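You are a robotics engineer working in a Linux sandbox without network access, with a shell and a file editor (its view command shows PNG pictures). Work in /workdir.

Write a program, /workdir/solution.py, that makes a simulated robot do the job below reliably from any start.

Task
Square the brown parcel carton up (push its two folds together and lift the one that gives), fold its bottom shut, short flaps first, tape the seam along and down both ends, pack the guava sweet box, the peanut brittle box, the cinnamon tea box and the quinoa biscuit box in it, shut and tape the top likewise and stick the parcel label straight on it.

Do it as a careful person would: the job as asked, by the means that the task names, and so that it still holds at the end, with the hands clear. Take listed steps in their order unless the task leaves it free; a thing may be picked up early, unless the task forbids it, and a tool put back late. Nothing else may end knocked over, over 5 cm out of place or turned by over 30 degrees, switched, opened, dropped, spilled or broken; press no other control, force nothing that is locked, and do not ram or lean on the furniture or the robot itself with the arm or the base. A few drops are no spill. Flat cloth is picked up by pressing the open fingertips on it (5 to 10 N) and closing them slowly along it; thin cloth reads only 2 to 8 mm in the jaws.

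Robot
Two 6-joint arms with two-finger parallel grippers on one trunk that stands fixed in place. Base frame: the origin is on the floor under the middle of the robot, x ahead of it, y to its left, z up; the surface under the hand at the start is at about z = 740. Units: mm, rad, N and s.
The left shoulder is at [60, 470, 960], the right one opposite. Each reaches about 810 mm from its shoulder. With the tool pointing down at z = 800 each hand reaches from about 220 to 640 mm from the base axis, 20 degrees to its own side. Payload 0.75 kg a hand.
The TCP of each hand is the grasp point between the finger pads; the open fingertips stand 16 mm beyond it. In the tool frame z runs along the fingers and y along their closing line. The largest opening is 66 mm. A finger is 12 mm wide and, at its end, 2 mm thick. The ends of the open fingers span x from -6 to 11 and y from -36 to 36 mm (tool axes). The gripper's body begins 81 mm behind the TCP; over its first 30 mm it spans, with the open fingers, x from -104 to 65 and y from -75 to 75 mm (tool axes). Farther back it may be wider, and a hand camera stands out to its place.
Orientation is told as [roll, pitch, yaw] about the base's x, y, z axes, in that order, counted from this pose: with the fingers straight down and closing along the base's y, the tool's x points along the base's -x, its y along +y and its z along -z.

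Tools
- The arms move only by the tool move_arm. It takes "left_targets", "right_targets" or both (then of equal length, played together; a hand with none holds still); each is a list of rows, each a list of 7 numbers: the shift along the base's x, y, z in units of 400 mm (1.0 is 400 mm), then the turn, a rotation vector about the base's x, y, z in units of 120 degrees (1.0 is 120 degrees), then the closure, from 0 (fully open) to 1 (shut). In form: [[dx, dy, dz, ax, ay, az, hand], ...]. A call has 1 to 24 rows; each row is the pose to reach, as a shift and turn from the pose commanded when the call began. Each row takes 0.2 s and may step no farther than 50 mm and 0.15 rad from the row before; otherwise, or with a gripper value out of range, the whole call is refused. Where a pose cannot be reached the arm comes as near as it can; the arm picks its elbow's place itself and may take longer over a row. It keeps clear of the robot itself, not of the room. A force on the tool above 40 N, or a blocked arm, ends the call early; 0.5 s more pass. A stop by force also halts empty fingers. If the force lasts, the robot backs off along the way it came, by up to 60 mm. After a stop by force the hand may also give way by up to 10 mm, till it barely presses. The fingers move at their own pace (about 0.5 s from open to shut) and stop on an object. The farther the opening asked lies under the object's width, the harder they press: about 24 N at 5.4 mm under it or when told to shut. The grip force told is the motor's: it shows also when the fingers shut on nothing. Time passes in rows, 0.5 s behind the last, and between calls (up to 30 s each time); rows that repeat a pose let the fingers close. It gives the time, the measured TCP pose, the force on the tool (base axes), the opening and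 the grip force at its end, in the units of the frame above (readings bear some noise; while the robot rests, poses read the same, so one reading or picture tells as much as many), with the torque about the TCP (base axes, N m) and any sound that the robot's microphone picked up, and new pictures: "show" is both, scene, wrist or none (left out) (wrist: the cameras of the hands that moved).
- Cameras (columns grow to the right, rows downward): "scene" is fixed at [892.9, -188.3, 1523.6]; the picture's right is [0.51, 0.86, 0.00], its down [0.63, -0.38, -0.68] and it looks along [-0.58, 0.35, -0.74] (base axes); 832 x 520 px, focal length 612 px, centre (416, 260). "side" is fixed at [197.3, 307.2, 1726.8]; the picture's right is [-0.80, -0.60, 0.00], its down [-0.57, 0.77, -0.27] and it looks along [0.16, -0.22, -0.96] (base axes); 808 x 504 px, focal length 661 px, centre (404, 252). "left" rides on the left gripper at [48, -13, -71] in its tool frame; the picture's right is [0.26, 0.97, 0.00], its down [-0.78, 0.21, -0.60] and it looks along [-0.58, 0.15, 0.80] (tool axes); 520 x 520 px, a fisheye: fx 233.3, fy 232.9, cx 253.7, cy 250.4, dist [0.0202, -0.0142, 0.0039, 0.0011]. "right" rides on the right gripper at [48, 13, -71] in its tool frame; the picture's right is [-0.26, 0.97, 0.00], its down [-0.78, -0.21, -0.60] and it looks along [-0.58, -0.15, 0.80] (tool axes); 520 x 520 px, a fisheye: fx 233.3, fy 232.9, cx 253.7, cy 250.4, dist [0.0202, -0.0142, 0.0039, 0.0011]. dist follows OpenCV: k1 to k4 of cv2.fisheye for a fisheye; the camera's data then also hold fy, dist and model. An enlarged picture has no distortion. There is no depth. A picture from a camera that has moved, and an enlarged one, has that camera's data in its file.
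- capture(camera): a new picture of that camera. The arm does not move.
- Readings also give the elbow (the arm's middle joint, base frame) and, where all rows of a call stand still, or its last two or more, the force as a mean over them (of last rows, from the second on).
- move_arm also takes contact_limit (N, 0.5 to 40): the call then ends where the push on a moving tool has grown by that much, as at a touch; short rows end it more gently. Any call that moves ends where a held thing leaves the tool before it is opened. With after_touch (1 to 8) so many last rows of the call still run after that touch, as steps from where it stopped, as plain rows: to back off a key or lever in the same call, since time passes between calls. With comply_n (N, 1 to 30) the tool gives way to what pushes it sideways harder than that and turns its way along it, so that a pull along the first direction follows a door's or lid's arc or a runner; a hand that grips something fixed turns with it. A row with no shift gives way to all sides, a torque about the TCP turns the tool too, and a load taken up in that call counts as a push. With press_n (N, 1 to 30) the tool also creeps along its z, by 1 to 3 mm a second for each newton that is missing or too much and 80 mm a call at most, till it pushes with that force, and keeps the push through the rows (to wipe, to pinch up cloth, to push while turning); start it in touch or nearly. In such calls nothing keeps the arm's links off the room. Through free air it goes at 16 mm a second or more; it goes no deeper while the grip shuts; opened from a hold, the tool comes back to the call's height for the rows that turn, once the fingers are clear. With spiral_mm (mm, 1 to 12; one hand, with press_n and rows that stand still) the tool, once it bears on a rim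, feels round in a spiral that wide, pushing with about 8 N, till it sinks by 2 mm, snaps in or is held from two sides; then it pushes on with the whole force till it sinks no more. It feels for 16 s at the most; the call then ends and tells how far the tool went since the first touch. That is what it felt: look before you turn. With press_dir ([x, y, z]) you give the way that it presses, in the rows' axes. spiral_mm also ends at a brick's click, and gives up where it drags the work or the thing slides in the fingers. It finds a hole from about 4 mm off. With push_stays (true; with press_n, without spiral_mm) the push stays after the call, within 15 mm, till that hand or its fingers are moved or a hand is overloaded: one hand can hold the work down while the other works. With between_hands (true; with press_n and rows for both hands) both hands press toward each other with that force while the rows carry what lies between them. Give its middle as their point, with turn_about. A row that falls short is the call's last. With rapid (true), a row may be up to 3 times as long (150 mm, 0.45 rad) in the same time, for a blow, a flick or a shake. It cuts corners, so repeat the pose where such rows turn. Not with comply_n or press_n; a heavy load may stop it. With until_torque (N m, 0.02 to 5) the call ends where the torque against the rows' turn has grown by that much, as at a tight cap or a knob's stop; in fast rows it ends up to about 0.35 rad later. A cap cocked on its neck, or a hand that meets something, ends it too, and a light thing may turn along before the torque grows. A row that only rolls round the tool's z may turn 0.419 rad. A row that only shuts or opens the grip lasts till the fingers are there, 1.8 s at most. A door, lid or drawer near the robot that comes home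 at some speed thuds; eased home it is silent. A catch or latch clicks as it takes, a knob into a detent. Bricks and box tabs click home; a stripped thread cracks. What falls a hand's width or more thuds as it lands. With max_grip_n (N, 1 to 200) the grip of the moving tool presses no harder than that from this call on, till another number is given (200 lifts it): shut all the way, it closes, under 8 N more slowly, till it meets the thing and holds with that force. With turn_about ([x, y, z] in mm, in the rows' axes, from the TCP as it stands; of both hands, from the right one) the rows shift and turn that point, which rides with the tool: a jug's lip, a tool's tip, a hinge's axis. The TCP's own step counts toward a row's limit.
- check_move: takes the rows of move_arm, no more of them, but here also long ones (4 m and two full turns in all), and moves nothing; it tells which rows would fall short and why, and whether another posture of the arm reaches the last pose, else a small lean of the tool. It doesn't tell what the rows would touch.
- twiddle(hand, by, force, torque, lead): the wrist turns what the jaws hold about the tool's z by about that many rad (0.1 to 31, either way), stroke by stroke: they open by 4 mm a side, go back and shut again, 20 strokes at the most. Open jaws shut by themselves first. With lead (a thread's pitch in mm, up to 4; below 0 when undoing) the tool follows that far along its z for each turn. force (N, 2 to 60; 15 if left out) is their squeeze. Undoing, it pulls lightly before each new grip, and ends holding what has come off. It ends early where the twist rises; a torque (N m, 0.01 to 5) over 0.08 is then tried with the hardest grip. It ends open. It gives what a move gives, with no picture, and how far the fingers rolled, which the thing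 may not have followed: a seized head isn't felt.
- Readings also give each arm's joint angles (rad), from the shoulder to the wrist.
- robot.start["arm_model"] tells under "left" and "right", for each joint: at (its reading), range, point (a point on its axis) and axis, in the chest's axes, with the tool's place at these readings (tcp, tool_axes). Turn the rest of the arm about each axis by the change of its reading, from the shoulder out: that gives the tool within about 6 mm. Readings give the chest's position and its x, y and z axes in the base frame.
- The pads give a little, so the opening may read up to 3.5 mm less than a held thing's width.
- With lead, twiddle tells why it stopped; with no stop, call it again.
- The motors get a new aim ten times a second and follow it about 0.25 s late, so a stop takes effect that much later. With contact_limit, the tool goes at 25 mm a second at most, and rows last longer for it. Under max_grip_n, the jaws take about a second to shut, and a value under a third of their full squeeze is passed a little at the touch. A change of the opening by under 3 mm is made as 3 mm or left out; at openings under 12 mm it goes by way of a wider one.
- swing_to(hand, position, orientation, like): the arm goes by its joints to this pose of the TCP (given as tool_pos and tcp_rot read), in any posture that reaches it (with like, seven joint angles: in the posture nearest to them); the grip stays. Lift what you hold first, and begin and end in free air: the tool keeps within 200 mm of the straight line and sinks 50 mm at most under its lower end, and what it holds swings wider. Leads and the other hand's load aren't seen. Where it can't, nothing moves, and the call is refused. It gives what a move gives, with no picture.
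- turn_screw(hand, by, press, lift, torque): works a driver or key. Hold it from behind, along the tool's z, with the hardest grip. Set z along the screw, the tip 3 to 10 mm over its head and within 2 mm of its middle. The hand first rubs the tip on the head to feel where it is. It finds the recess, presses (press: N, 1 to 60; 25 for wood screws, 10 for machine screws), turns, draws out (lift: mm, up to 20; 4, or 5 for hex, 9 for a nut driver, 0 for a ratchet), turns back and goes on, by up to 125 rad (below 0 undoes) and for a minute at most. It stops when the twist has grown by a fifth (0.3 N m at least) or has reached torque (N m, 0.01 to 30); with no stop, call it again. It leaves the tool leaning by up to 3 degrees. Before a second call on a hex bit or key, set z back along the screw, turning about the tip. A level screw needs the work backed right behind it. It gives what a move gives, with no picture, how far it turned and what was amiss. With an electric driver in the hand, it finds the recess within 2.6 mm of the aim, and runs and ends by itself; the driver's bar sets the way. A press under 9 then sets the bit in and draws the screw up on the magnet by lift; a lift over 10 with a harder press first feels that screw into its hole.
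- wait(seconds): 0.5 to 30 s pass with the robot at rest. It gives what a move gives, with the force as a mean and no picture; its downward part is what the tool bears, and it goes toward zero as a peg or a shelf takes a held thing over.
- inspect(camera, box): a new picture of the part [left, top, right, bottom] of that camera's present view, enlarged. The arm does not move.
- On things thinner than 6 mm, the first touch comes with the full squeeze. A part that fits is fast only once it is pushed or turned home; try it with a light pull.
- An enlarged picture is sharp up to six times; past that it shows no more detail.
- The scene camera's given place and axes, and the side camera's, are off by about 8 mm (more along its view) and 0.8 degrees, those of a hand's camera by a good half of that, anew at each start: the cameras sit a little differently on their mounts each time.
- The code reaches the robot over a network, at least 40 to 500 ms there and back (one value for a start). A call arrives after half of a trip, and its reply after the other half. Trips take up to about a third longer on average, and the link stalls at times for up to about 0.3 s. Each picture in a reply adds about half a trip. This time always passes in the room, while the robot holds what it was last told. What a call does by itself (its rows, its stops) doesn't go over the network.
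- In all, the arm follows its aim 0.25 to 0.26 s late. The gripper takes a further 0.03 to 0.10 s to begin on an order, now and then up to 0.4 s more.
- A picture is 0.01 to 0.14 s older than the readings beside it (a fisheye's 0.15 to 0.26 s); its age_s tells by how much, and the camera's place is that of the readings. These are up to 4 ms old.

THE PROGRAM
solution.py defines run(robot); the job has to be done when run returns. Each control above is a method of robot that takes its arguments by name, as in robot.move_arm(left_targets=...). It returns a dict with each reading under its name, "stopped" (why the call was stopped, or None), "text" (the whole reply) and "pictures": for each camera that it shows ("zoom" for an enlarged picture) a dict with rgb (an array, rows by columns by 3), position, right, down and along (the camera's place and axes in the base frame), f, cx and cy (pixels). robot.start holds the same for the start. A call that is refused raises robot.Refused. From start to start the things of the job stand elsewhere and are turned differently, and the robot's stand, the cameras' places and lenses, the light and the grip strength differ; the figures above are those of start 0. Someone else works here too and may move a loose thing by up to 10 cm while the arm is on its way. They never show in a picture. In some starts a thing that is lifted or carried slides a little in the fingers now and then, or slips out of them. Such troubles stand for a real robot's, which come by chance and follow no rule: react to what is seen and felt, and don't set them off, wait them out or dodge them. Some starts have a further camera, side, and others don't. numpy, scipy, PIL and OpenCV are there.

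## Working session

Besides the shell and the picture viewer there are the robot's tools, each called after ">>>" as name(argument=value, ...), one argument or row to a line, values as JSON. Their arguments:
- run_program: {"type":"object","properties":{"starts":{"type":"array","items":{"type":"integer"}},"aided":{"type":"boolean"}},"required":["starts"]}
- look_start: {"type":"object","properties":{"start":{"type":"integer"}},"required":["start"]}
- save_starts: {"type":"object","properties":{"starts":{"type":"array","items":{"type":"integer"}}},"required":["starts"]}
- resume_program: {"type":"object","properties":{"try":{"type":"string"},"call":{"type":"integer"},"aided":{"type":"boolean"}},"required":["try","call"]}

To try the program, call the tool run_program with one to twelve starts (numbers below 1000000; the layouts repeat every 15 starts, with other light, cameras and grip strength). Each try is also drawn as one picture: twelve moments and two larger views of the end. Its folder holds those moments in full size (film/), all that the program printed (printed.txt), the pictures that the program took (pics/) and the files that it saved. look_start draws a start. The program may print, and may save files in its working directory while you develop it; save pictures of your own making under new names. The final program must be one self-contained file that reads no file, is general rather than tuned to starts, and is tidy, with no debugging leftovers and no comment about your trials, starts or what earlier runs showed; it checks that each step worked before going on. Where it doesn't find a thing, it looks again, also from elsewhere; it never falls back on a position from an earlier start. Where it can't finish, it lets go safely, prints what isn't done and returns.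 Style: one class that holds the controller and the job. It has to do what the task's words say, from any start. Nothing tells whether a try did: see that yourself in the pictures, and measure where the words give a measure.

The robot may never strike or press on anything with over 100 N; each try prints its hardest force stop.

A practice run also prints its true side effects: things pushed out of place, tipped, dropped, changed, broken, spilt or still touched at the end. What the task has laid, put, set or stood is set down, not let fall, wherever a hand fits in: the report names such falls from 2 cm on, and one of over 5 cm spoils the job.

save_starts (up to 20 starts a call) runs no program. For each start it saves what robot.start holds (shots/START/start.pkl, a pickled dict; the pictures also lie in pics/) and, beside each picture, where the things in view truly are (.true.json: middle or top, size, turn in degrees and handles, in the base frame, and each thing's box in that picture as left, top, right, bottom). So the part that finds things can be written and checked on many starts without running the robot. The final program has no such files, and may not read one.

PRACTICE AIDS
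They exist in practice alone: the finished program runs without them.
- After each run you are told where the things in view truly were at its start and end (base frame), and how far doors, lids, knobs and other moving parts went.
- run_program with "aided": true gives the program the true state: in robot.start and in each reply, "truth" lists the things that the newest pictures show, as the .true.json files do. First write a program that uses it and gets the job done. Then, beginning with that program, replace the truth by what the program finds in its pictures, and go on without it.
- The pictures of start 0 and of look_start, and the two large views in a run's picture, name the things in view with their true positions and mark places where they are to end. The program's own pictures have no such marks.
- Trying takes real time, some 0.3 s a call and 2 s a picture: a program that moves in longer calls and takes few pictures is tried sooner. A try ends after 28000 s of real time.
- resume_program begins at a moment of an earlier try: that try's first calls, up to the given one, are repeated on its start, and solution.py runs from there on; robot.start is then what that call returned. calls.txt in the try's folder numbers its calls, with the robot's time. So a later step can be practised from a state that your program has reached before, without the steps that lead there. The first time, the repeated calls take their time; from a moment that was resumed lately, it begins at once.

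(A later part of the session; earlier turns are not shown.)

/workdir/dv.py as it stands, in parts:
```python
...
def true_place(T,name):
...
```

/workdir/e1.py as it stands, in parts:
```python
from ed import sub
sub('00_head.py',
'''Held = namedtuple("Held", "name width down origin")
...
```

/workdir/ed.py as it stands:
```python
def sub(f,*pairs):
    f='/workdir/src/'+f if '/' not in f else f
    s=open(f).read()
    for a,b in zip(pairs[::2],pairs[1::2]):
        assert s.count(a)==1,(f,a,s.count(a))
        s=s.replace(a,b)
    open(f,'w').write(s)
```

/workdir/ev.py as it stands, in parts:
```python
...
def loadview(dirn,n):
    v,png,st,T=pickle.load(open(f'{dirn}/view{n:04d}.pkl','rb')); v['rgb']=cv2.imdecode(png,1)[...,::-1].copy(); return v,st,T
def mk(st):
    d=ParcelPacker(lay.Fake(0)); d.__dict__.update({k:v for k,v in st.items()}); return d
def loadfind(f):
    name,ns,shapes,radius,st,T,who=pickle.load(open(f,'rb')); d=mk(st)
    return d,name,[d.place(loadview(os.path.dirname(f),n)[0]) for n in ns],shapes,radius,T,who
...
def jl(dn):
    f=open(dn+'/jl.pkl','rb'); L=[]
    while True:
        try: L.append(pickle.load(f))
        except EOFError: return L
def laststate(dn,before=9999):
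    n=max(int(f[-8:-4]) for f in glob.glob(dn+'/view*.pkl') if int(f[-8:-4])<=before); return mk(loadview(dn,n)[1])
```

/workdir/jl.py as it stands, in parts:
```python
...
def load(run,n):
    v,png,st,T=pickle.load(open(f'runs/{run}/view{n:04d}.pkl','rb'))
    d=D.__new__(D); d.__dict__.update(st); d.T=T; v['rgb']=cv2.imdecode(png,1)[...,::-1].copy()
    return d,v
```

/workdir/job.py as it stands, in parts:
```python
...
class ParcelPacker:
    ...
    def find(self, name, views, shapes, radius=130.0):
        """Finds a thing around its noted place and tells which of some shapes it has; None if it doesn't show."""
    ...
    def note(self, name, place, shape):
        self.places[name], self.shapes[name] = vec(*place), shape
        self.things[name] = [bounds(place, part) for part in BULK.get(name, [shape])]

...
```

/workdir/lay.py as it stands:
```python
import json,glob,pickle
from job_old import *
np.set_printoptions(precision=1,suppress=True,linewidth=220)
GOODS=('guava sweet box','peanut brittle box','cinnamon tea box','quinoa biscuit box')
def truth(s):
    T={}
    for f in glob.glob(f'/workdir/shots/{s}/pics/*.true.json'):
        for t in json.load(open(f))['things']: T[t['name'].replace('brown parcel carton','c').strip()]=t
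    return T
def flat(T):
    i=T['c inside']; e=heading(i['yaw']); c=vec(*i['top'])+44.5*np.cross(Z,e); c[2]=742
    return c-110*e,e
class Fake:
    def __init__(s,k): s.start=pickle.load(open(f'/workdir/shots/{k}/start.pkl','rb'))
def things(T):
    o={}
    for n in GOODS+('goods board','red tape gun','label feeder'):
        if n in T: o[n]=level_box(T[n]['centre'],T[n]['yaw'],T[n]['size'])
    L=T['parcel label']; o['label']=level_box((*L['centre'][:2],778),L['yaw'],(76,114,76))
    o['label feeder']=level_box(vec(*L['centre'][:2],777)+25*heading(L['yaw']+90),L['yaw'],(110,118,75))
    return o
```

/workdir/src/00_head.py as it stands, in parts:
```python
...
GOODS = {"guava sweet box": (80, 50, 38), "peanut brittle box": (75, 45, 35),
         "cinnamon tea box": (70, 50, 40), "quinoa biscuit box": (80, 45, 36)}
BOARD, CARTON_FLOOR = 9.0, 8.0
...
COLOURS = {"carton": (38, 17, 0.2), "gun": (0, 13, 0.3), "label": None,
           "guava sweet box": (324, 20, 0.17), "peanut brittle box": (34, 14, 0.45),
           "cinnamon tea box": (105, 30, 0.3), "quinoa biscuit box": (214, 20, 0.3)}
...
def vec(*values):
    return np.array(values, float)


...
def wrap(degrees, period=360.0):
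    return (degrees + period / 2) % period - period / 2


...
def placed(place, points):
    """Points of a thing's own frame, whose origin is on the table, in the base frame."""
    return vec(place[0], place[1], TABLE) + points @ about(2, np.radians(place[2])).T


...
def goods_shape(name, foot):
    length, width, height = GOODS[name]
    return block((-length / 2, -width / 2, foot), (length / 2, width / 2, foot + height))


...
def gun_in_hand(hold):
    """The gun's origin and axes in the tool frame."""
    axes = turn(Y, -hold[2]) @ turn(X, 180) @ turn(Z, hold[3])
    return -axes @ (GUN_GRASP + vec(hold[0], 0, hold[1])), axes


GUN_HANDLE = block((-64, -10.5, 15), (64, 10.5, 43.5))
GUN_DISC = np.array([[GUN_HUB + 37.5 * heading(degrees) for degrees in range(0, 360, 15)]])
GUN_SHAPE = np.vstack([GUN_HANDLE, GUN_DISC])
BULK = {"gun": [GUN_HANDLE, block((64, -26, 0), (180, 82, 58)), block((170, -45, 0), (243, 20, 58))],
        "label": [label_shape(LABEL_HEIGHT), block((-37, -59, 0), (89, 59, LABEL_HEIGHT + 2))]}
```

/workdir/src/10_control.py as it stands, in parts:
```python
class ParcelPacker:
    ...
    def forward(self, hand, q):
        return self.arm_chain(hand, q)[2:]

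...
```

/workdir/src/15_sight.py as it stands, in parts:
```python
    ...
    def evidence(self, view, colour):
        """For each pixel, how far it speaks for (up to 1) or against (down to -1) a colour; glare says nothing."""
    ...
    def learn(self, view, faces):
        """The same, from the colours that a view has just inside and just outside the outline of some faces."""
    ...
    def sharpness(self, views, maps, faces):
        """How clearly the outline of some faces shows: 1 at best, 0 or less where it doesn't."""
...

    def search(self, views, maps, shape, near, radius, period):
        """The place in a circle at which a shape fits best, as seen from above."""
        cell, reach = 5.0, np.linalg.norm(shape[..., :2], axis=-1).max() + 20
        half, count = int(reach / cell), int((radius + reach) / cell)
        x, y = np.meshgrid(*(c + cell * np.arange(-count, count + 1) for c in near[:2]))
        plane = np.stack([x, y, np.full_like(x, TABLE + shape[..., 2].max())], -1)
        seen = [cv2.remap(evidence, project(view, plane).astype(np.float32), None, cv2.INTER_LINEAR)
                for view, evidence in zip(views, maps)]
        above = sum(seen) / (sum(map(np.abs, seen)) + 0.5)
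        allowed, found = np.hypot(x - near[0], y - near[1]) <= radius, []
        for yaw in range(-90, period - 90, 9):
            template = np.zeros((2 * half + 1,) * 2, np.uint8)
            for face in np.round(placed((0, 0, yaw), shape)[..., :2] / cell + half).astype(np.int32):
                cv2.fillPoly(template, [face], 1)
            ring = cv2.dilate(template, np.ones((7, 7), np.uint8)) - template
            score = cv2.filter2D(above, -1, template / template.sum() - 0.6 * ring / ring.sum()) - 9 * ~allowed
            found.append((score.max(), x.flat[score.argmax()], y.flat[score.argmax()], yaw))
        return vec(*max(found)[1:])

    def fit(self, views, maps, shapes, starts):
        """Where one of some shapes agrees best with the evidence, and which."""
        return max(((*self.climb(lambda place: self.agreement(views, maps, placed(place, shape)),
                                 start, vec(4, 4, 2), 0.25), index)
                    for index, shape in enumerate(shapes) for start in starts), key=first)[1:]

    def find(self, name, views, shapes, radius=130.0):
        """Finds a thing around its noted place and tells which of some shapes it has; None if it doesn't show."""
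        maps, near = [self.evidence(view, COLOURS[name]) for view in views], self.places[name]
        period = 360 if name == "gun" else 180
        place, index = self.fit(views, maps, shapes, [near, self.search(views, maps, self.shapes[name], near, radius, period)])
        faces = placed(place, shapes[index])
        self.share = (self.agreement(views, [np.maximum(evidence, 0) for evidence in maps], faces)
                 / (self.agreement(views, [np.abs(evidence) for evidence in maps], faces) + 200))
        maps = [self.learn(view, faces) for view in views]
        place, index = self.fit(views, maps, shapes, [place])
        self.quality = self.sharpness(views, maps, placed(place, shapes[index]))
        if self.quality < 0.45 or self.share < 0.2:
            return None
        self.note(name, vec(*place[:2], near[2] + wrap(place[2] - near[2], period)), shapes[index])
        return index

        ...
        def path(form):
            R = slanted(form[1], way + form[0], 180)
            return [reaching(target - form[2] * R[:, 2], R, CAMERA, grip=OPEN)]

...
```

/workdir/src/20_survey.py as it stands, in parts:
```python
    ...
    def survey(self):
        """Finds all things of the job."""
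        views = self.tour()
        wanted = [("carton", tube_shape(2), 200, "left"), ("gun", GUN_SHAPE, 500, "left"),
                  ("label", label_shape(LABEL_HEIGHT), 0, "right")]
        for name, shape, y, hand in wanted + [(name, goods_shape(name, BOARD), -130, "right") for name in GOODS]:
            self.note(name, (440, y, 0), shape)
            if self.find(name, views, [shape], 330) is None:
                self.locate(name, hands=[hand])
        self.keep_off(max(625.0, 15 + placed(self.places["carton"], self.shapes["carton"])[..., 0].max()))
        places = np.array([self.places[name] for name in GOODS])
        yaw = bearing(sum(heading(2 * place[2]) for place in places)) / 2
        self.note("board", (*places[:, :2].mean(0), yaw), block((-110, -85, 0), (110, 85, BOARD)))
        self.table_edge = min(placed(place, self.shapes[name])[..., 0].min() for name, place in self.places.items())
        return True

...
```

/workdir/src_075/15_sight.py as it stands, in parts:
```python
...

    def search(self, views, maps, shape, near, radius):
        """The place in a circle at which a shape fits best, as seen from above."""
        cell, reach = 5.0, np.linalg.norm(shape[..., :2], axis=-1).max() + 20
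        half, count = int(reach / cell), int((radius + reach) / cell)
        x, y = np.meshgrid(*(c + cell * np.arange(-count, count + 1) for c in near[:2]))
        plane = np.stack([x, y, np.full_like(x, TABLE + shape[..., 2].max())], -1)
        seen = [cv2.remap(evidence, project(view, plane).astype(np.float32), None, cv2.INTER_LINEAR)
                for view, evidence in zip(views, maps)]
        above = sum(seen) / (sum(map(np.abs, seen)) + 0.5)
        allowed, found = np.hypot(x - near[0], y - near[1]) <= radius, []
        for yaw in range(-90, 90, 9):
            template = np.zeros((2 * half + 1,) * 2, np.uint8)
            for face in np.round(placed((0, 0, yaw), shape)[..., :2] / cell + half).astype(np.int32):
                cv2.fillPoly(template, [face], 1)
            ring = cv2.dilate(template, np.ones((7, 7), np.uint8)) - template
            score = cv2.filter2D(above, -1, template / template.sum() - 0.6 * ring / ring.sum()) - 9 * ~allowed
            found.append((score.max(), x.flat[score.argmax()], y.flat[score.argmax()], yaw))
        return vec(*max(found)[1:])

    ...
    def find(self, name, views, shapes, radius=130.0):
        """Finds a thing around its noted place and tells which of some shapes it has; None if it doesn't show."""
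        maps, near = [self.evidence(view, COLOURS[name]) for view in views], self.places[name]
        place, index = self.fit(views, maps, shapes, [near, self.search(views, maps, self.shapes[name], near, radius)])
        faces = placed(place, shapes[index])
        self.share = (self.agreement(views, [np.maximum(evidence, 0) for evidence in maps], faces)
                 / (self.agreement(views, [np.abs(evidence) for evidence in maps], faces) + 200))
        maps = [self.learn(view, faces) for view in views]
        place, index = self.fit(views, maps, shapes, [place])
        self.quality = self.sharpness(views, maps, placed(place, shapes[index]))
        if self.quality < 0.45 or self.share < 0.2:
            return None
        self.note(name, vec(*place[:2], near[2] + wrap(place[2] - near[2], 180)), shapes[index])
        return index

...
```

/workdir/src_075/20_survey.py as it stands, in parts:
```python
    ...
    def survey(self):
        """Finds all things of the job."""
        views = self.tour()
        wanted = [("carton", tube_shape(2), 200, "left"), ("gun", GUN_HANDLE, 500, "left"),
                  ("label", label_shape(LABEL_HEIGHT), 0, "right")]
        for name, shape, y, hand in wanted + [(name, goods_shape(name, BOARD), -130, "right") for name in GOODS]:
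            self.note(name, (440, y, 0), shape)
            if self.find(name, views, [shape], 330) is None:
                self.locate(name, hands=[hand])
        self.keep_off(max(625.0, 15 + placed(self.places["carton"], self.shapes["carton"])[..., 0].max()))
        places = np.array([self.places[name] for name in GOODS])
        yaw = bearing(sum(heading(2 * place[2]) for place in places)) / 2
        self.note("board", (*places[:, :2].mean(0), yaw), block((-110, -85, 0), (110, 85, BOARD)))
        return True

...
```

```bash
cd /workdir; cat > t44.py <<'EOF'
from ev import *
import time
fs=sorted(glob.glob('runs/075_start*/find*gu.pkl'))
for f in fs:
    d,name,views,shapes,radius,T,who=loadfind(f)
    if name!='gun': continue
    t=true_place(T,'gun'); old=d.places['gun'].copy(); o=''
    if t is None: continue
    for sh in (GUN_HANDLE,GUN_SHAPE):
        d.note('gun',old,sh); r=d.find('gun',views,[sh],radius); e=d.places['gun']-t; e[2]=wrap(e[2])
        o+=f' | {r} {e} q{d.quality:.2f} s{d.share:.2f}'
    print(f[9:],who[:4],o,flush=True)
EOF
python3 t44.py
```

```text
start15/find0215gu.pkl loca  | 0 [0.5 0.7 0.4] q0.91 s0.91 | 0 [-0.7  0.2 -0.9] q0.81 s0.81
start15/find0218gu.pkl conf  | 0 [  -1.2   -0.3 -179.8] q0.93 s0.96 | 0 [-0.7 -0.3 -0.1] q0.83 s0.84
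start15/find0274gu.pkl loca  | 0 [0.5 0.5 0.6] q0.92 s0.91 | 0 [-0.5 -0.3 -0.4] q0.83 s0.80
start15/find0277gu.pkl conf  | 0 [  -0.7   -0.5 -180. ] q0.93 s0.96 | 0 [-0.2 -0.8 -0.2] q0.84 s0.77
start16/find0212gu.pkl loca  | 0 [ -2.5   0.6 179.6] q0.92 s0.94 | 0 [-2.2  0.4 -0.9] q0.90 s0.85
start16/find0215gu.pkl conf  | 0 [-3.   0.6 -0.5] q0.90 s0.96 | 0 [-1.7  0.4 -0.9] q0.88 s0.83
start16/find0272gu.pkl loca  | 0 [-2.  -0.8  0.1] q0.92 s0.94 | 0 [-2.  -1.1  0.5] q0.89 s0.85
start16/find0275gu.pkl conf  | 0 [-2.5 -0.8  0.5] q0.92 s0.96 | 0 [-2.5 -0.8  0.1] q0.88 s0.86
start16/find0332gu.pkl loca  | 0 [-1.7  0.4 -0.5] q0.92 s0.94 | 0 [-2.   0.7 -0.2] q0.89 s0.84
start16/find0335gu.pkl conf  | 0 [-2.5  0.4 -0.1] q0.89 s0.96 | 0 [-2.   0.2 -0.8] q0.88 s0.87
start16/find0392gu.pkl loca  | 0 [-2.  -0.1  0. ] q0.92 s0.94 | 0 [-1.5  0.4  0. ] q0.88 s0.81
start16/find0395gu.pkl conf  | 0 [-2.5 -0.1  0. ] q0.90 s0.96 | 0 [-2.8 -0.1 -0.5] q0.87 s0.83
start16/find0455gu.pkl loca  | 0 [  -3.5   -0.9 -180. ] q0.83 s0.94 | 0 [ -2.2   0.1 179.4] q0.83 s0.94
start16/find0458gu.pkl conf  | 0 [-2.   1.1 -0.2] q0.91 s0.96 | 0 [-2.2  1.1 -0.6] q0.89 s0.93
start16/find0515gu.pkl loca  | None [ -21.8  229.2 -106. ] q0.00 s0.00 | None [ -21.8  229.2 -106. ] q0.38 s0.00
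start16/find0517gu.pkl loca  | None [ -21.8  229.2 -106. ] q0.44 s0.00 | None [ -21.8  229.2 -106. ] q0.51 s0.00
start16/find0519gu.pkl loca  | 0 [-12.8 -35.8  -4. ] q0.61 s0.48 | 0 [-18.3 -13.8 -14. ] q0.47 s0.42
start16/find0530gu.pkl loca  | 0 [-31.1 -18.6  -2.5] q0.81 s0.82 | 0 [-43.6  -5.6  -1.1] q0.64 s0.54
start16/find0541gu.pkl loca  | 0 [-32.1 -18.6 178. ] q0.78 s0.83 | 0 [-70.1  22.9   0.1] q0.51 s0.56
start17/find0190gu.pkl loca  | 0 [ -1.3  -0.2 179.8] q0.92 s0.91 | 0 [-0.8 -0.5 -0.5] q0.83 s0.79
start17/find0193gu.pkl conf  | 0 [  -3.6   -0.7 -179.8] q0.93 s0.97 | 0 [-2.8 -0.7 -0.4] q0.80 s0.81
start17/find0250gu.pkl loca  | 0 [ 0.  -0.8  0.1] q0.91 s0.90 | 0 [ -10.    -1.2 -179.8] q0.73 s0.81
start17/find0253gu.pkl conf  | 0 [  -2.8   -1.  -179.8] q0.93 s0.97 | 0 [-2.2 -1.   0.1] q0.79 s0.80
start17/find0311gu.pkl loca  | 0 [  -1.    -1.  -179.2] q0.92 s0.90 | 0 [  -3.8   -1.2 -179.2] q0.82 s0.86
start17/find0314gu.pkl conf  | 0 [-2.2 -1.2  0.2] q0.94 s0.97 | 0 [-2.  -1.2  0.1] q0.78 s0.78
start17/find0372gu.pkl loca  | 0 [ -0.2  -1.  179.9] q0.92 s0.89 | 0 [ -14.2   -1.2 -179.5] q0.73 s0.78
start17/find0375gu.pkl conf  | 0 [-2. -1.  0.] q0.93 s0.97 | 0 [-2.  -1.2 -0.1] q0.78 s0.78
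start22/find0190gu.pkl loca  | 0 [-1.  -1.5  0.6] q0.92 s0.92 | 0 [-1.5 -1.8 -0.2] q0.87 s0.82
start22/find0193gu.pkl conf  | 0 [-1.  -1.5  0.4] q0.91 s0.97 | 0 [-0.5 -1.5  0.1] q0.85 s0.83
start22/find0249gu.pkl loca  | 0 [-2.2 -1.8 -0.4] q0.92 s0.91 | 0 [-2.  -1.5 -0.4] q0.85 s0.79
start22/find0252gu.pkl conf  | 0 [  -1.5   -1.2 -179.8] q0.92 s0.97 | 0 [-1.2 -1.2 -0.1] q0.83 s0.82
start22/find0277gu.pkl loca  | 0 [-2.5 -0.5  0. ] q0.92 s0.92 | 0 [-2.5 -0.8 -0.6] q0.86 s0.81
start22/find0280gu.pkl conf  | 0 [-1.5 -0.5  0.2] q0.90 s0.96 | 0 [-1.5 -0.3 -0.5] q0.83 s0.80
start22/find0643gu.pkl loca  | 0 [-2.  -0.5 -0.5] q0.91 s0.91 | 0 [-3.  -0.8 -1. ] q0.85 s0.79
start22/find0646gu.pkl conf  | 0 [-1.7  0.2  0. ] q0.92 s0.97 | 0 [-1.7  0.2 -0.4] q0.82 s0.81
start23/find0188gu.pkl loca  | 0 [-0.7 -0.8  0. ] q0.90 s0.91 | 0 [-0.9 -0.3  0.5] q0.86 s0.81
start23/find0191gu.pkl conf  | 0 [-0.4 -0.3  0.1] q0.93 s0.96 | 0 [-0.4 -0.3  0. ] q0.89 s0.89
start23/find0249gu.pkl loca  | 0 [-0.9  0.7  0.2] q0.89 s0.90 | 0 [-1.7  0.2 -0.1] q0.88 s0.76
start23/find0252gu.pkl conf  | 0 [-0.9  0.4  0.1] q0.92 s0.96 | 0 [-1.7 -0.3 -0.4] q0.89 s0.86
start23/find0309gu.pkl loca  | 0 [-2.2 -0.3 -0.5] q0.90 s0.90 | 0 [-1.9 -0.6 -1.1] q0.87 s0.81
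start23/find0312gu.pkl conf  | 0 [-1.2  0.2 -0.5] q0.93 s0.96 | 0 [-1.7 -0.1 -0.6] q0.90 s0.87
start23/find0369gu.pkl loca  | 0 [-1.5 -0.2  0.4] q0.90 s0.90 | 0 [-1.5 -0.7 -0.1] q0.88 s0.78
start23/find0372gu.pkl conf  | 0 [-1.5 -0.2 -0.1] q0.93 s0.96 | 0 [-2.3 -0.7 -0.6] q0.89 s0.85
start23/find0723gu.pkl loca  | 0 [-1.3 -1.2 -0.1] q0.88 s0.89 | 0 [-0.8 -0.7 -0.2] q0.86 s0.80
start23/find0726gu.pkl conf  | 0 [-0.3 -0.2  0.1] q0.91 s0.96 | 0 [-0.8 -0.7 -0.2] q0.89 s0.87
start25/find0187gu.pkl loca  | 0 [ -0.2  -0.  179.4] q0.90 s0.90 | 0 [ 0.5  0.2 -0.9] q0.87 s0.83
start25/find0190gu.pkl conf  | 0 [-3.5 -0.  -0.4] q0.92 s0.97 | 0 [-2.7 -0.  -0.1] q0.87 s0.90
start25/find0551gu.pkl loca  | 0 [  1.8   0.1 179.8] q0.89 s0.90 | 0 [ 1.3 -0.1 -0.2] q0.87 s0.83
start25/find0554gu.pkl conf  | 0 [-1.  -0.4  0.2] q0.91 s0.96 | 0 [-1.7 -0.9  0.2] q0.85 s0.90
start26/find0191gu.pkl loca  | 0 [  -1.7    0.1 -179.2] q0.89 s0.94 | 0 [-1.5  0.1 -0.4] q0.83 s0.79
start26/find0194gu.pkl conf  | 0 [  -0.7    0.1 -179.5] q0.92 s0.97 | 0 [-1.5  0.1  0.1] q0.84 s0.79
start26/find0534gu.pkl loca  | 0 [-0.7  0.8  0.2] q0.88 s0.93 | 0 [ 1.   0.3 -0.1] q0.85 s0.85
start26/find0537gu.pkl conf  | 0 [  0.8   0.3 179.9] q0.92 s0.96 | 0 [-0.5  0.3 -0.1] q0.85 s0.81
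start27/find0188gu.pkl loca  | 0 [ -2.3  -1.2 179.9] q0.91 s0.93 | 0 [-2.3 -1.2  0. ] q0.87 s0.88
start27/find0191gu.pkl conf  | 0 [-1.  -0.7 -0.1] q0.93 s0.91 | 0 [-1.8 -1.  -0.6] q0.88 s0.86
start27/find0249gu.pkl loca  | 0 [-1.8 -1.1  0. ] q0.88 s0.92 | 0 [-1.8 -1.4 -0.1] q0.87 s0.90
start27/find0252gu.pkl conf  | 0 [-0.3 -0.6  0.1] q0.92 s0.96 | 0 [-0.6 -0.9 -0.2] q0.88 s0.94
start27/find0607gu.pkl loca  | 0 [-0.3  0.4  0. ] q0.90 s0.93 | 0 [-1.6 -0.4 -0.2] q0.87 s0.90
start27/find0610gu.pkl conf  | 0 [ 0.2 -0.1  0. ] q0.91 s0.96 | 0 [-0.3 -0.9 -0.4] q0.88 s0.94
start29/find0175gu.pkl loca  | 0 [-0.1  0.7  0.4] q0.92 s0.92 | 0 [-0.4  0.7  0.2] q0.88 s0.77
start29/find0178gu.pkl conf  | 0 [-0.6 -0.8  0.4] q0.91 s0.96 | 0 [-0.1 -0.8  0. ] q0.87 s0.82
start29/find0236gu.pkl loca  | 0 [-0.1  0.5  0.5] q0.91 s0.92 | 0 [0.6 1.  0.5] q0.88 s0.76
start29/find0239gu.pkl conf  | 0 [-0.6 -0.   0.8] q0.92 s0.96 | 0 [ 0.1 -0.   0.2] q0.88 s0.81
start29/find0297gu.pkl loca  | 0 [   1.1    0.5 -180. ] q0.91 s0.92 | 0 [ 0.1  0.5 -0.1] q0.88 s0.75
start29/find0300gu.pkl conf  | 0 [-0.6 -0.3  0. ] q0.91 s0.96 | 0 [-0.6 -0.5  0.1] q0.88 s0.82
start29/find0325gu.pkl loca  | 0 [-1.   0.5  0. ] q0.91 s0.92 | 0 [-0.5  0.5  0.2] q0.87 s0.75
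start29/find0328gu.pkl conf  | 0 [-1.5 -0.5  0.2] q0.92 s0.96 | 0 [-1.  -0.5  0.1] q0.88 s0.82
start29/find0353gu.pkl loca  | 0 [0.4 0.3 0. ] q0.92 s0.92 | 0 [-0.6  0.5  0.4] q0.88 s0.78
start29/find0356gu.pkl conf  | 0 [-1.6 -0.7  0.2] q0.91 s0.96 | 0 [-1.4 -0.5  0.2] q0.88 s0.84
start29/find0382gu.pkl loca  | 0 [-0.6  1.3  0. ] q0.92 s0.93 | 0 [ -16.6    0.3 -179.8] q0.69 s0.80
start29/find0385gu.pkl conf  | 0 [-1.6 -0.2  0.4] q0.92 s0.96 | 0 [-0.6 -0.2 -0.1] q0.88 s0.82
start29/find0411gu.pkl loca  | 0 [-1.6  1.3  0. ] q0.90 s0.93 | 0 [-0.4  1.8 -0.4] q0.87 s0.80
start29/find0414gu.pkl conf  | 0 [-1.6  0.8 -0.1] q0.92 s0.96 | 0 [-0.6  0.5 -0.5] q0.88 s0.85
start29/find0439gu.pkl loca  | 0 [-0.4  1.8 -0.2] q0.91 s0.93 | 0 [-0.1  2.  -0.2] q0.88 s0.76
start29/find0442gu.pkl conf  | 0 [  -1.1    0.8 -180. ] q0.92 s0.96 | 0 [-0.6  0.8 -0.4] q0.89 s0.84
start29/find0469gu.pkl loca  | 0 [ -1.1   2.  179.4] q0.91 s0.92 | 0 [ 0.1  2.  -0.6] q0.88 s0.77
start29/find0472gu.pkl conf  | 0 [ -3.4   1.  179.6] q0.89 s0.96 | 0 [-2.1  1.3 -0.2] q0.86 s0.80
```

```bash
cd /workdir; cat > t45.py <<'EOF'
from ev import *
for run,n,row in (('075_start16',435,19),('075_start16',497,10),('075_start22',686,15)):
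    dn='runs/'+run; d=laststate(dn,n); L=[x for x in jl(dn) if x[1]=='left' and n-2<=x[0]<=n]
    print(run,n,[(x[0],x[8],len(x[9])) for x in L])
    Q=L[-1][9]
    for i,q in enumerate(Q[:row+2]):
        p,R=d.forward('left',q); o,a=gun_in_hand(d.hold); 
        if i%2==0 or i>row-4: print(i+1,p,'down in tool',np.round(-100*R[2]),'hub',p+R@(o+a@GUN_HUB),'roller',p+R@(o+a@GUN_ROLLER))
EOF
python3 t45.py; grep -E "^(42[5-9]|43[0-5]) " runs/075_start16/moves.txt | cut -c1-150
```

```text
075_start16 435 [(434, 'travel', 21), (435, 'travel', 21)]
1 [ 413.5  571.5 1019.5] down in tool [-57.  39.  72.] hub [ 496.2  538.1 1044.9] roller [556.8 450.1 981. ]
3 [ 402.3  574.6 1005.3] down in tool [-62.  30.  73.] hub [ 489.8  558.4 1031.7] roller [563.6 475.3 975.6]
5 [390.5 577.4 991.3] down in tool [-65.  20.  73.] hub [ 479.5  578.8 1017.3] roller [566.  503.7 968.4]
7 [377.9 579.8 977.5] down in tool [-67.  10.  74.] hub [ 465.4  598.6 1002. ] roller [563.4 534.5 959.6]
9 [364.7 581.9 964. ] down in tool [-67.  -0.  74.] hub [447.6 617.3 985.8] roller [555.3 566.5 949.2]
11 [381.7 578.6 953.4] down in tool [-69.  -3.  73.] hub [465.3 611.6 976.4] roller [571.8 555.9 944. ]
13 [410.  582.1 927. ] down in tool [-71.  -5.  70.] hub [493.4 613.7 952.5] roller [599.8 555.1 925.1]
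15 [427.3 594.7 889.5] down in tool [-70.  -3.  71.] hub [510.1 628.  914.6] roller [617.7 572.8 884.9]
17 [430.6 604.  860.1] down in tool [-68.  -1.  74.] hub [513.5 639.1 882.7] roller [621.2 587.5 847.4]
18 [430.6 605.1 856.5] down in tool [-67.  -0.  74.] hub [513.5 640.3 878.6] roller [621.2 589.2 842.5]
19 [430.6 605.8 854. ] down in tool [-67.  -0.  74.] hub [513.5 641.2 875.8] roller [621.1 590.3 839.2]
20 [430.6 605.8 854. ] down in tool [-67.  -0.  74.] hub [513.5 641.2 875.8] roller [621.1 590.3 839.2]
21 [430.6 605.8 854. ] down in tool [-67.  -0.  74.] hub [513.5 641.2 875.8] roller [621.1 590.3 839.2]
075_start16 497 [(495, 'tape_right', 12), (497, 'travel', 21)]
1 [ 480.5  531.7 1156.5] down in tool [59. 42. 69.] hub [ 434.5  479.3 1090.9] roller [457.9 486.2 968.8]
3 [ 479.3  540.7 1123.2] down in tool [56. 30. 77.] hub [ 429.1  498.6 1053.4] roller [447.1 521.5 932.3]
5 [ 476.1  550.1 1092.7] down in tool [52. 18. 84.] hub [ 421.3  519.9 1020.2] roller [435.1 558.8 902.7]
7 [ 471.4  559.6 1065.3] down in tool [46.  5. 89.] hub [412.2 542.9 991.9] roller [423.8 597.2 880.5]
8 [ 468.8  564.3 1052.8] down in tool [43. -1. 90.] hub [407.7 554.8 979.8] roller [418.9 616.5 872.2]
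9 [ 466.2  569.  1041.2] down in tool [39. -7. 92.] hub [403.3 566.9 969.1] roller [414.9 635.6 865.8]
10 [ 463.6  573.5 1030.4] down in tool [ 35. -13.  93.] hub [399.3 579.1 959.7] roller [411.9 654.3 861.2]
11 [ 461.1  577.8 1020.4] down in tool [ 30. -19.  93.] hub [395.9 591.2 951.6] roller [410.1 672.5 858.4]
12 [ 458.7  581.8 1011.2] down in tool [ 25. -24.  94.] hub [393.1 603.1 944.9] roller [409.7 689.9 857.1]
075_start22 686 [(685, 'travel', 18), (686, 'travel', 18)]
1 [442.6 542.2 963.6] down in tool [-57.  55.  61.] hub [508.  485.  995.6] roller [552.  388.2 930.6]
3 [430.8 546.4 946.2] down in tool [-64.  43.  63.] hub [506.5 505.  979.8] roller [562.4 408.8 923.7]
5 [416.9 550.5 928.5] down in tool [-69.  30.  66.] hub [500.2 526.5 961. ] roller [568.7 434.5 912.4]
7 [400.8 554.3 910.5] down in tool [-70.  17.  69.] hub [488.6 548.7 939.5] roller [569.5 464.3 896.6]
9 [382.3 557.7 892.6] down in tool [-69.   5.  73.] hub [471.  570.6 915.8] roller [563.5 497.  876.4]
11 [372.2 559.1 883.7] down in tool [-67.   0.  74.] hub [460.  581.1 903.4] roller [557.6 514.  864.9]
13 [393.3 557.8 862.2] down in tool [-67.  -0.  74.] hub [481.1 579.7 882.1] roller [578.7 512.2 844.1]
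14 [396.2 557.8 858.2] down in tool [-67.  -0.  74.] hub [484.  579.8 878. ] roller [581.6 512.5 839.8]
15 [397.9 557.9 855.7] down in tool [-67.  -0.  74.] hub [485.7 579.9 875.4] roller [583.3 512.7 837.1]
16 [399.  557.9 854. ] down in tool [-67.   0.  74.] hub [486.8 579.9 873.7] roller [584.4 512.9 835.2]
17 [399.  557.9 854. ] down in tool [-67.   0.  74.] hub [486.8 579.9 873.7] roller [584.4 512.9 835.2]
425 tape_right 1387 | l [   4.5 -208.1   98.8] lag [ 1.4  2.7 -1.5] F [  4.5 -13.3  -3. ] w 21.8 
426 tape_right 1387 | l [   5.4 -205.7  109.9] lag [ 2.3  4.6 -2.5] F [ 0.8 -6.4 -7.8] w 22.0 
427 tape_right 1387 heard: rip | l [   6.1 -205.7  123.1] lag [ 3.   5.7 -1.3] F [ 2.4 -5.6 -8.7] w 22.0 
428 tape_right 1387 heard: rip | l [   6.4 -205.9  137.2] lag [3.5 5.9 0.8] F [ 1.3 -4.6 -7.4] w 22.1 
429 tape_right 1387 | l [   6.7 -205.4  144.8] lag [ 3.7  4.6 -1.6] F [ 1.2 -5.7 -7.4] w 22.1 
430 tape_right 1388 | l [  14.5 -183.5  192.3] lag [ 1.2  0.8 -3.5] F [ 5.1 -7.4 -2.2] w 21.8 
431 tape_right 1389 heard: snap | l [ 16.3  37.7 232.9] lag [ 3.   1.2 -1.7] F [ 4.3 -1.3 -0.3] w 21.7 
432 tape_right 1389 | l [ 12.2 264.9 240.1] lag [-1.   0.8 -1.5] F [-3.3 -4.3 -7.8] w 21.7 
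433 lift_off 1345 | r [ -63.9 -112.3   56.9] lag [ 1.5 -0.  -0.2] F [ 0.2 12.  -0.8] w 19.6 
434 travel 655 | l [-51.8 300.3  98.2] lag [ 0.6 -0.3 -1.4] F [ 4.3  3.3 -3.7] w 21.7 
435 travel 655 | l [-46.1 345.8 -69.5] lag [2.6 2.3 3.3] F [ 0.8  0.2 -1.1] w 0.0 
```

```bash
cd /workdir; grep -E "^(4[5-9][0-9]) " runs/075_start16/moves.txt | cut -c1-130 | tail -38; sed -n '/== 7/,$p' runs/075_start16/log.txt | grep -E "tape |hold|loca" | cut -c1-140 | head -60
```

```text
456 travel 655 | l [-45.3 302.4 -12. ] lag [-1.   0.5 -1. ] F [ 0.7 -1.6  2.5] w 53.1 
457 travel 655 | l [-16.8 260.7 -73.7] lag [-1.6 -0.9 -0.7] F [0.5 1.  2.1] w 53.1 
459 take_gun 1301 | l [ -13.8  260.  -157.5] lag [ 1.2 -1.6  0.3] F [-1.2 -0.5  3.2] w 53.1 
460 grasp 1566 | l [ -13.8  260.3 -158. ] lag [ 1.3 -1.3 -0.2] F [-4.3 -2.3  2.1] w 21.7 
461 take_gun 1307 | l [-16.2 259.9 -75.9] lag [-1.  -1.7 -3. ] F [ 0.8  0.7 -7.6] w 21.7 
462 travel 655 | l [-34.7 344.5  47.3] lag [ 0.4 -0.3 -2. ] F [ 1.5  0.3 -7.4] w 21.7 
463 travel 655 | l [  9.4 263.8 244. ] lag [ 0.2 -0.2 -0.9] F [ 0.4 -0.3 -5.9] w 21.7 
465 travel 655 | r [  -4.  -110.4  125.6] lag [-0.   0.2  0.7] F [-4.  -9.3 -2.2] w 63.0 
466 travel 655 | r [  0.5 -77.8  98.6] lag [0.4 0.2 1.6] F [-3.4 -9.3 -0.7] w 63.0 
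467 tape_left 1354 | r [  0.2 -68.5  57.1] lag [ 0.1 -0.5  1.1] F [0.6 1.  1.7] w 63.0 
468 tape_left 1355 | r [ -0.5 -58.7   6.1] lag [-0.6 -0.7  4.1] F [ 1.1  0.7 19.7] w 46.2 
469 tape_left 1358 | l [ 14.  318.6   2.3] lag [-0.5 -0.8  0.9] F [-2.7 -4.4 -2.3] w 21.7 
471 tape_left 1361 heard: rip | l [ 12.1 301.9   0.9] lag [-2.6  4.3 -0.5] F [ 3.3 11.6 -6.9] w 21.7 | r [ -6.1 -56.8   6.2] lag [
473 tape_left 1362 heard: rip | l [ 11.6 297.7  44. ] lag [-2.9  0.3 -3.4] F [ 0.9  5.9 -8.5] w 22.1 
475 tape_left 1363 heard: rip | l [ 15.4 257.7 144.4] lag [ 0.8  1.1 -1.2] F [ 4.6  5.6 -4.7] w 22.3 | r [ -1.8 -58.4   6.4] lag [
476 tape_left 1363 | l [ 15.6 165.1 194.1] lag [ 0.9  1.9 -0. ] F [ 1.   0.7 -6.4] w 22.3 | r [ -1.6 -58.4   6.4] lag [-1.6 -0.4  
477 tape_left 1364 heard: rip | l [ 14.7 168.3 187.4] lag [-0.2  4.9  3.2] F [2.4 4.1 8.2] w 21.8 
478 tape_left 1365 heard: rip, rip | l [ 15.5  22.  197.3] lag [0.9 4.5 2.5] F [-3.   2.9  2. ] w 21.8 
479 lift_off 1345 | r [ -7.  -95.   56.2] lag [ 0.6  0.3 -0.7] F [ 3.9  8.4 -3.7] w 46.2 
480 travel 655 | r [-74.  -90.6  52. ] lag [-1.  -0.5  0. ] F [  0.1 -10.4   0.4] w 20.2 
481 tape_right 1378 | r [-59.5 -75.2   8.5] lag [-1.5 -0.3  6.4] F [-0.8 -7.9 17.4] w 19.2 
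482 tape_right 1379 heard: rip, rip, rip | l [ 16.5 -98.7 197.7] lag [1.8 3.8 2.9] F [-2.1  4.   3.4] w 21.8 
483 tape_right 1380 | l [  14.9 -202.7  190.3] lag [0.3 0.7 1. ] F [-4.   6.1 -7. ] w 21.8 
485 tape_right 1382 heard: snap | l [   3.4 -237.   104.2] lag [-0.8 -0.8  0.6] F [ 3.5 -8.7 -2.8] w 21.8 
486 tape_right 1384 | l [   6.8 -208.8  101.7] lag [ 2.7  3.4 -1.9] F [  4.  -12.6  -3.5] w 21.8 
487 tape_right 1387 | l [   6.2 -207.6  101.9] lag [ 2.1  2.3 -1.7] F [  3.5 -13.   -3.3] w 21.8 
488 tape_right 1387 | l [   6.3 -207.4  102. ] lag [ 2.2  2.4 -1.6] F [  4.  -11.7  -4.4] w 22.0 
489 tape_right 1387 | l [   8.8 -205.1  113.8] lag [ 4.6  5.2 -1.9] F [ 0.9 -5.8 -7.3] w 22.0 
490 tape_right 1387 heard: rip | l [   8.4 -204.6  125.9] lag [ 4.3  5.4 -1.8] F [ 1.5 -5.3 -7.8] w 22.1 
491 tape_right 1387 heard: rip | l [   8.4 -204.8  139.2] lag [ 4.3  7.1 -0.5] F [-0.3 -2.2 -7.7] w 22.1 
492 tape_right 1387 | l [   8.5 -204.6  148.3] lag [ 4.4  6.4 -1.4] F [ 1.6 -5.8 -7.7] w 22.1 
493 tape_right 1388 | l [  15.8 -185.8  196.5] lag [ 1.2 -0.7 -2.8] F [ 4.9 -7.7 -0.7] w 21.8 
494 tape_right 1389 heard: snap | l [ 16.2  38.  237.7] lag [ 1.6  0.9 -0.3] F [ 5.2 -1.3 -1.6] w 21.7 
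495 tape_right 1389 | l [ 12.4 267.7 245.1] lag [-2.2  2.1  0.3] F [-3.5 -3.1 -7.1] w 21.7 
496 lift_off 1345 | r [ -65.7 -111.3   55.8] lag [ 0.1  1.  -1.2] F [-0.5 10.8 -1. ] w 20.2 
497 travel 655 heard: thud | l [-12.6 313.9 108.3] lag [ 3.2 -1.1 10.7] F [-0.1  0.3  0.6] w 0.0 
498 withdraw 1609 | r [-56.9 -70.1   8.7] lag [1.1 4.8 6.5] F [-0.6 -3.9 20.8] w 19.2 
499 withdraw 1609 | r [-71.4 -89.8  38.1] lag [  1.7   0.3 -13.7] F [ 0.8 12.8 -1.8] w 20.2 
 206 == 7 tape the bottom t=469/651
 210   loca carton 1 [417.8 259.8 -12.1] moved [ 0.  -1.   0.2] err [-1.8  1.2 -0.5] q72 s97 wall 88/88 b:88,88,48,53 t:?,-0,-1,?
 212   loca gun 0 [390.2 602.8   7.6] moved [-1.5  0.   0.2] err [-2.5  0.6 -0.4] q92 s94 
 221   hold [-0.8 -2.5 48.5 -1.2] 8457 handle [-4.5 -2.   0.5] centre [2.6 0.3 1.5]
 227   hold [-0.8 -2.6 48.5 -1. ] 8279 handle [-3.  -0.8 -1.2] centre [3.8 1.  0.8]
 241   hold [-0.2 -2.5 47.8 -2.4] 8622 handle [-4.   1.3  0.5] centre [2.5 3.7 1.1]
 265   loca carton 0 [419.8 260.8 -11.9] moved [2.  1.  0.2] err [ 0.5  1.2 -0.3] q72 s98 wall 88/88 b:90,90,90,90 t:?,-0,-0,?
 267   tape False 52 45 43 39 35 29 24 17 8 0 5 13 19 25 29 33 36 36 37 35 30
 267   tape True 84 85 82 81
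 269   tape True 81 82 84 89 93 92 91 90 91 93 94 94 93 90 89 86 86 84 84 83 78
 269   tape False 5 9 78 81
 272   loca gun 0 [394.2 604.8   7.1] moved [ 4.   2.  -0.5] err [-2.  -0.8  0.1] q92 s94 
 281   hold [ 2.2 -1.9 46.1 -0.6] 9852 handle [-4.8 -1.4  0.4] centre [1.8 0.  1.4]
 287   hold [ 2.5 -1.9 46.2 -0.6] 9565 handle [-3.  -0.6 -0.7] centre [4.  1.  1.3]
 301   hold [ 2.5 -1.9 46.2 -2.4] 9844 handle [-4.7  1.9  0.7] centre [2.  3.5 1.4]
 325   loca carton 0 [418.8 261.  -11.9] moved [-1.   0.2  0. ] err [-0.8  1.5 -0.3] q72 s98 wall 88/88 b:90,90,90,90 t:?,-0,-0,?
 327   tape False 49 44 42 40 32 27 21 15 11 2 3 10 16 21 24 29 31 31 34 29 25
 327   tape True 88 89 91 80
 329   tape True 78 80 83 88 92 91 91 92 91 95 93 93 90 87 84 84 83 82 82 81 74
 329   tape False 6 10 77 79
 332   loca gun 0 [394.5 604.    6.5] moved [ 0.2 -0.8 -0.6] err [-1.7  0.4 -0.5] q92 s94 
 341   hold [ 5.  -5.  47.4 -0.6] 9683 handle [-2.1 -1.5 -3.1] centre [4.6 0.3 0.1]
 347   hold [ 5.2 -5.  47.  -0.6] 9463 handle [-0.5 -1.3 -4.1] centre [ 5.6  0.6 -0.3]
 361   hold [ 5.8 -5.  46.5 -2.6] 9942 handle [-1.2  1.2 -2.9] centre [ 5.3  3.9 -0.7]
 385   loca carton 0 [419.8 261.  -12. ] moved [ 1.   0.  -0.1] err [-0.1  1.5 -0.5] q72 s98 wall 88/88 b:90,90,90,90 t:?,-0,-0,?
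 387   tape False 48 46 42 39 34 29 24 15 8 1 2 9 16 21 25 29 31 31 32 28 24
 387   tape True 91 80 89 86
 389   tape True 82 83 84 88 92 91 90 91 93 94 93 93 93 91 87 84 81 84 81 82 77
 389   tape False 7 17 76 80
 392   loca gun 0 [394.8 602.    6. ] moved [ 0.2 -2.  -0.5] err [-2.  -0.1  0. ] q92 s94 
 401   hold [ 5. -4. 48. -1.] 9440 handle [-1.7 -1.9 -3.2] centre [4.7 0.2 0.4]
 407   hold [ 5.  -4.5 47.9 -1. ] 9152 handle [-0.9 -1.  -5. ] centre [ 5.4  1.2 -0.3]
 421   hold [ 6.  -4.8 47.6 -2.8] 9474 handle [-1.5  1.6 -3.1] centre [ 5.3  3.3 -0.8]
 443 TROUBLE a move was cut short (out of reach) [('tape', 1332), ('taped', 1269), ('locate', 894)]
 448   loca carton 0 [420.  262.  -11.5] moved [0.2 1.  0.5] err [-0.5  1.6  0.1] q74 s98 wall 88/88 b:90,90,90,90 t:?,-0,-0,?
 450   tape False 48 44 41 38 34 28 22 15 7 1 5 12 19 25 29 32 35 35 36 34 28
 450   tape True 94 93 89 83
 452   tape True 83 84 85 88 93 92 93 93 91 91 92 94 91 91 88 88 86 88 85 84 79
 452   tape False 6 8 78 79
 455   loca gun 0 [414.1 498.4  28. ] moved [ -19.5 -109.    22. ] err [-3.5 -0.9  0. ] q83 s94 
 464   hold [ 2.2 -6.  47.5 -0.5] 8829 handle [-0.9 -1.8 -3.9] centre [ 5.9 -0.4 -0. ]
 470   hold [ 2.2 -6.  47.5 -0.5] 8571 handle [-0.9 -1.3 -5.4] centre [ 6.   0.9 -1.6]
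 484   hold [ 2.5 -6.  47.5 -3. ] 8924 handle [-1.2  1.4 -3.9] centre [ 5.4  4.  -0.9]
 503 TROUBLE a move was cut short (out of reach) [('tape', 1332), ('taped', 1269), ('locate', 894)]
 508   loca carton 0 [411.  184.  -27.2] moved [ -9.  -78.  -15.8] err [0.4 2.2 0.8] q69 s97 wall 88/88 b:90,90,90,90 t:?,0,-0,?
 510   tape False 86 89 96 88 83 77 73 69 68 62 58 52 49 43 34 25 16 4 4 10 10
 510   tape True 94 90 87 93
 512   tape True 70 72 74 78 79 79 80 80 79 82 79 82 81 81 83 81 81 81 82 81 84
 512   tape False 4 6 75 75
 515   loca gun None [466.5 571.7  28. ] moved [0. 0. 0.] err [-21.8 229.2  74. ] q0 s0 
 517   loca gun None [466.5 571.7  28. ] moved [0. 0. 0.] err [-21.8 229.2  74. ] q44 s0 
 519   loca gun 0 [475.5 306.7 -50. ] moved [   9. -265.  -78.] err [-12.8 -35.8  -4. ] q61 s48 
 523   loca carton 0 [411.2 184.  -28. ] moved [ 0.2  0.  -0.8] err [0.7 2.2 0.1] q71 s98 wall 88/88 b:90,90,90,90 t:?,0,-0,?
 525   tape False 79 77 78 84 86 90 91 92 86 77 67 61 50 45 42 33 24 15 4 1 3
 525   tape True 86 87 91 96
 527   tape True 70 70 71 75 77 75 78 80 79 81 82 81 82 81 81 82 81 82 81 81 84
 527   tape False 3 7 73 75
 530   loca gun 0 [457.2 324.  -48.5] moved [-18.2  17.2   1.5] err [-31.1 -18.6  -2.5] q81 s82 
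 534   loca carton 0 [410.2 184.  -27.5] moved [-1.   0.   0.5] err [-0.3  2.2  0.6] q71 s98 wall 88/88 b:90,90,90,90 t:?,0,-0,?
 536   tape False 80 78 82 78 83 90 96 94 90 85 71 61 51 46 39 32 23 15 5 1 1
```

```bash
cd /workdir; cat > /tmp/e2.py <<'EOF'
import sys; sys.path.insert(0,'/workdir')
from ed import sub
sub('15_sight.py','''    def search(self, views, maps, shape, near, radius, period):''','''    def search(self, views, maps, shape, near, radius):''',
'''for yaw in range(-90, period - 90, 9):''','''for yaw in range(-90, 90, 9):''',
'''        period = 360 if name == "gun" else 180
        place, index = self.fit(views, maps, shapes, [near, self.search(views, maps, self.shapes[name], near, radius, period)])
''','''        place, index = self.fit(views, maps, shapes, [near, self.search(views, maps, self.shapes[name], near, radius)])
''','''near[2] + wrap(place[2] - near[2], period))''','''near[2] + wrap(place[2] - near[2], 180))''',
'''        maps = [self.learn(view, faces) for view in views]
        place, index = self.fit(views, maps, shapes, [place])
        self.quality = self.sharpness(views, maps, placed(place, shapes[index]))
''','''        place, index, self.quality = self.refine(views, shapes, place, index)
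''','''    def find(self, name,''','''    def refine(self, views, shapes, place, index=0):
        """Fits anew with the colours that a shape has at a place; also tells how clearly its outline shows."""
        maps = [self.learn(view, placed(place, shapes[index])) for view in views]
        place, index = self.fit(views, maps, shapes, [place])
        return place, index, self.sharpness(views, maps, placed(place, shapes[index]))

    def find(self, name,''')
sub('00_head.py','''GUN_SHAPE = np.vstack([GUN_HANDLE, GUN_DISC])
''','')
sub('20_survey.py','("gun", GUN_SHAPE, 500','("gun", GUN_HANDLE, 500')
EOF
python3 /tmp/e2.py && python3 build.py; cat > t43.py <<'EOF'
from ev import *
import re
for dn in sorted(glob.glob('runs/07[0-9]_start*')):
    if not os.path.exists(dn+'/log.txt'): continue
    for l in open(dn+'/log.txt'):
        m=re.match(r' *(\d+) == (1[1-4]) ',l)
        if not m or not os.path.exists(f'{dn}/view{int(m[1]):04d}.pkl'): continue
        v,st,T=loadview(dn,int(m[1])); d=mk(st); v=d.place(v); i=int(m[2])-11; name=list(GOODS)[i]; o=''
        for j in range(i,4):
            far,left=list(product((1,-1),(1,-1)))[j]; c=d.places['carton']
            p=vec(*placed(c,vec(43*far,48*left,0))[:2],c[2]+90); pl,_,q=d.refine([v],[goods_shape(name,CARTON_FLOOR)],p)
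            o+=' | q%.2f d%.0f'%(q,np.linalg.norm((pl-p)[:2]))
        print(dn[5:],name[:5],o)
EOF
python3 t43.py; cat > t44.py <<'EOF'
from ev import *
fs=sorted(glob.glob('runs/075_start*/find*gu.pkl')); o=''
for f in fs:
    if pickle.load(open(f,'rb'))[-1]!='locate': continue
    d,name,views,shapes,radius,T,who=loadfind(f)
    t=true_place(T,'gun')
    if name!='gun' or t is None: continue
    maps=[d.evidence(v,COLOURS['gun']) for v in views]
    o+=' '+f[14:16]+':'+','.join('%.0f'%(100*d.sharpness(views,maps,placed(t+a*Z,GUN_DISC*vec(1,m,1)))) for a,m in((0,1),(180,1),(0,-1),(180,-1)))
print(o)
EOF
python3 t44.py
```

```text
075_start17 guava  | q0.87 d3 | q0.51 d5 | q0.31 d16 | q0.35 d1
075_start17 peanu  | q0.49 d5 | q0.36 d19 | q0.36 d9
075_start22 guava  | q0.87 d2 | q0.43 d6 | q0.36 d12 | q0.28 d9
075_start22 peanu  | q0.72 d6 | q0.53 d16 | q0.47 d8
075_start22 cinna  | q0.85 d3 | q0.30 d18
075_start22 quino  | q0.75 d7
075_start23 guava  | q0.84 d5 | q0.69 d2 | q0.33 d9 | q0.33 d18
075_start23 peanu  | q0.52 d6 | q0.23 d4 | q0.36 d11
075_start23 cinna  | q0.86 d1 | q0.13 d16
075_start23 quino  | q0.80 d2
075_start25 guava  | q0.89 d2 | q0.41 d3 | q0.24 d14 | q0.32 d7
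075_start25 peanu  | q0.57 d4 | q0.45 d8 | q0.35 d9
075_start25 cinna  | q0.87 d2 | q0.35 d14
075_start25 quino  | q0.85 d2
075_start26 guava  | q0.86 d2 | q0.43 d4 | q0.32 d7 | q0.46 d35
075_start26 peanu  | q0.60 d6 | q0.57 d13 | q0.51 d11
075_start26 cinna  | q0.77 d6 | q0.39 d18
075_start26 quino  | q0.81 d3
075_start27 guava  | q0.83 d6 | q0.63 d1 | q0.24 d10 | q0.66 d42
075_start27 peanu  | q0.65 d3 | q0.14 d14 | q0.34 d16
075_start27 cinna  | q0.86 d2 | q0.26 d13
075_start27 quino  | q0.81 d6
 15:20,4,10,3 15:18,4,9,3 16:38,5,5,4 16:37,5,5,3 16:39,5,7,3 16:35,6,8,3 16:2,0,7,0 16:0,10,3,0 16:0,0,4,0 16:3,10,13,12 16:-22,8,1,8 16:-14,9,9,9 17:20,11,10,5 17:16,7,11,3 17:18,10,10,4 17:13,6,12,3 22:31,6,12,4 22:25,4,13,3 22:27,5,11,4 22:24,5,11,3 23:41,6,12,5 23:29,5,9,4 23:42,5,12,4 23:32,5,10,4 23:39,5,11,4 25:41,14,11,7 25:39,11,12,6 26:19,5,5,3 26:18,4,5,3 27:37,5,-2,3 27:48,4,5,4 27:51,4,5,4 29:23,8,9,4 29:22,6,10,4 29:23,5,11,4 29:24,6,9,4 29:24,6,10,3 29:24,6,7,3 29:24,7,9,5 29:22,6,10,3 29:21,6,10,3
```

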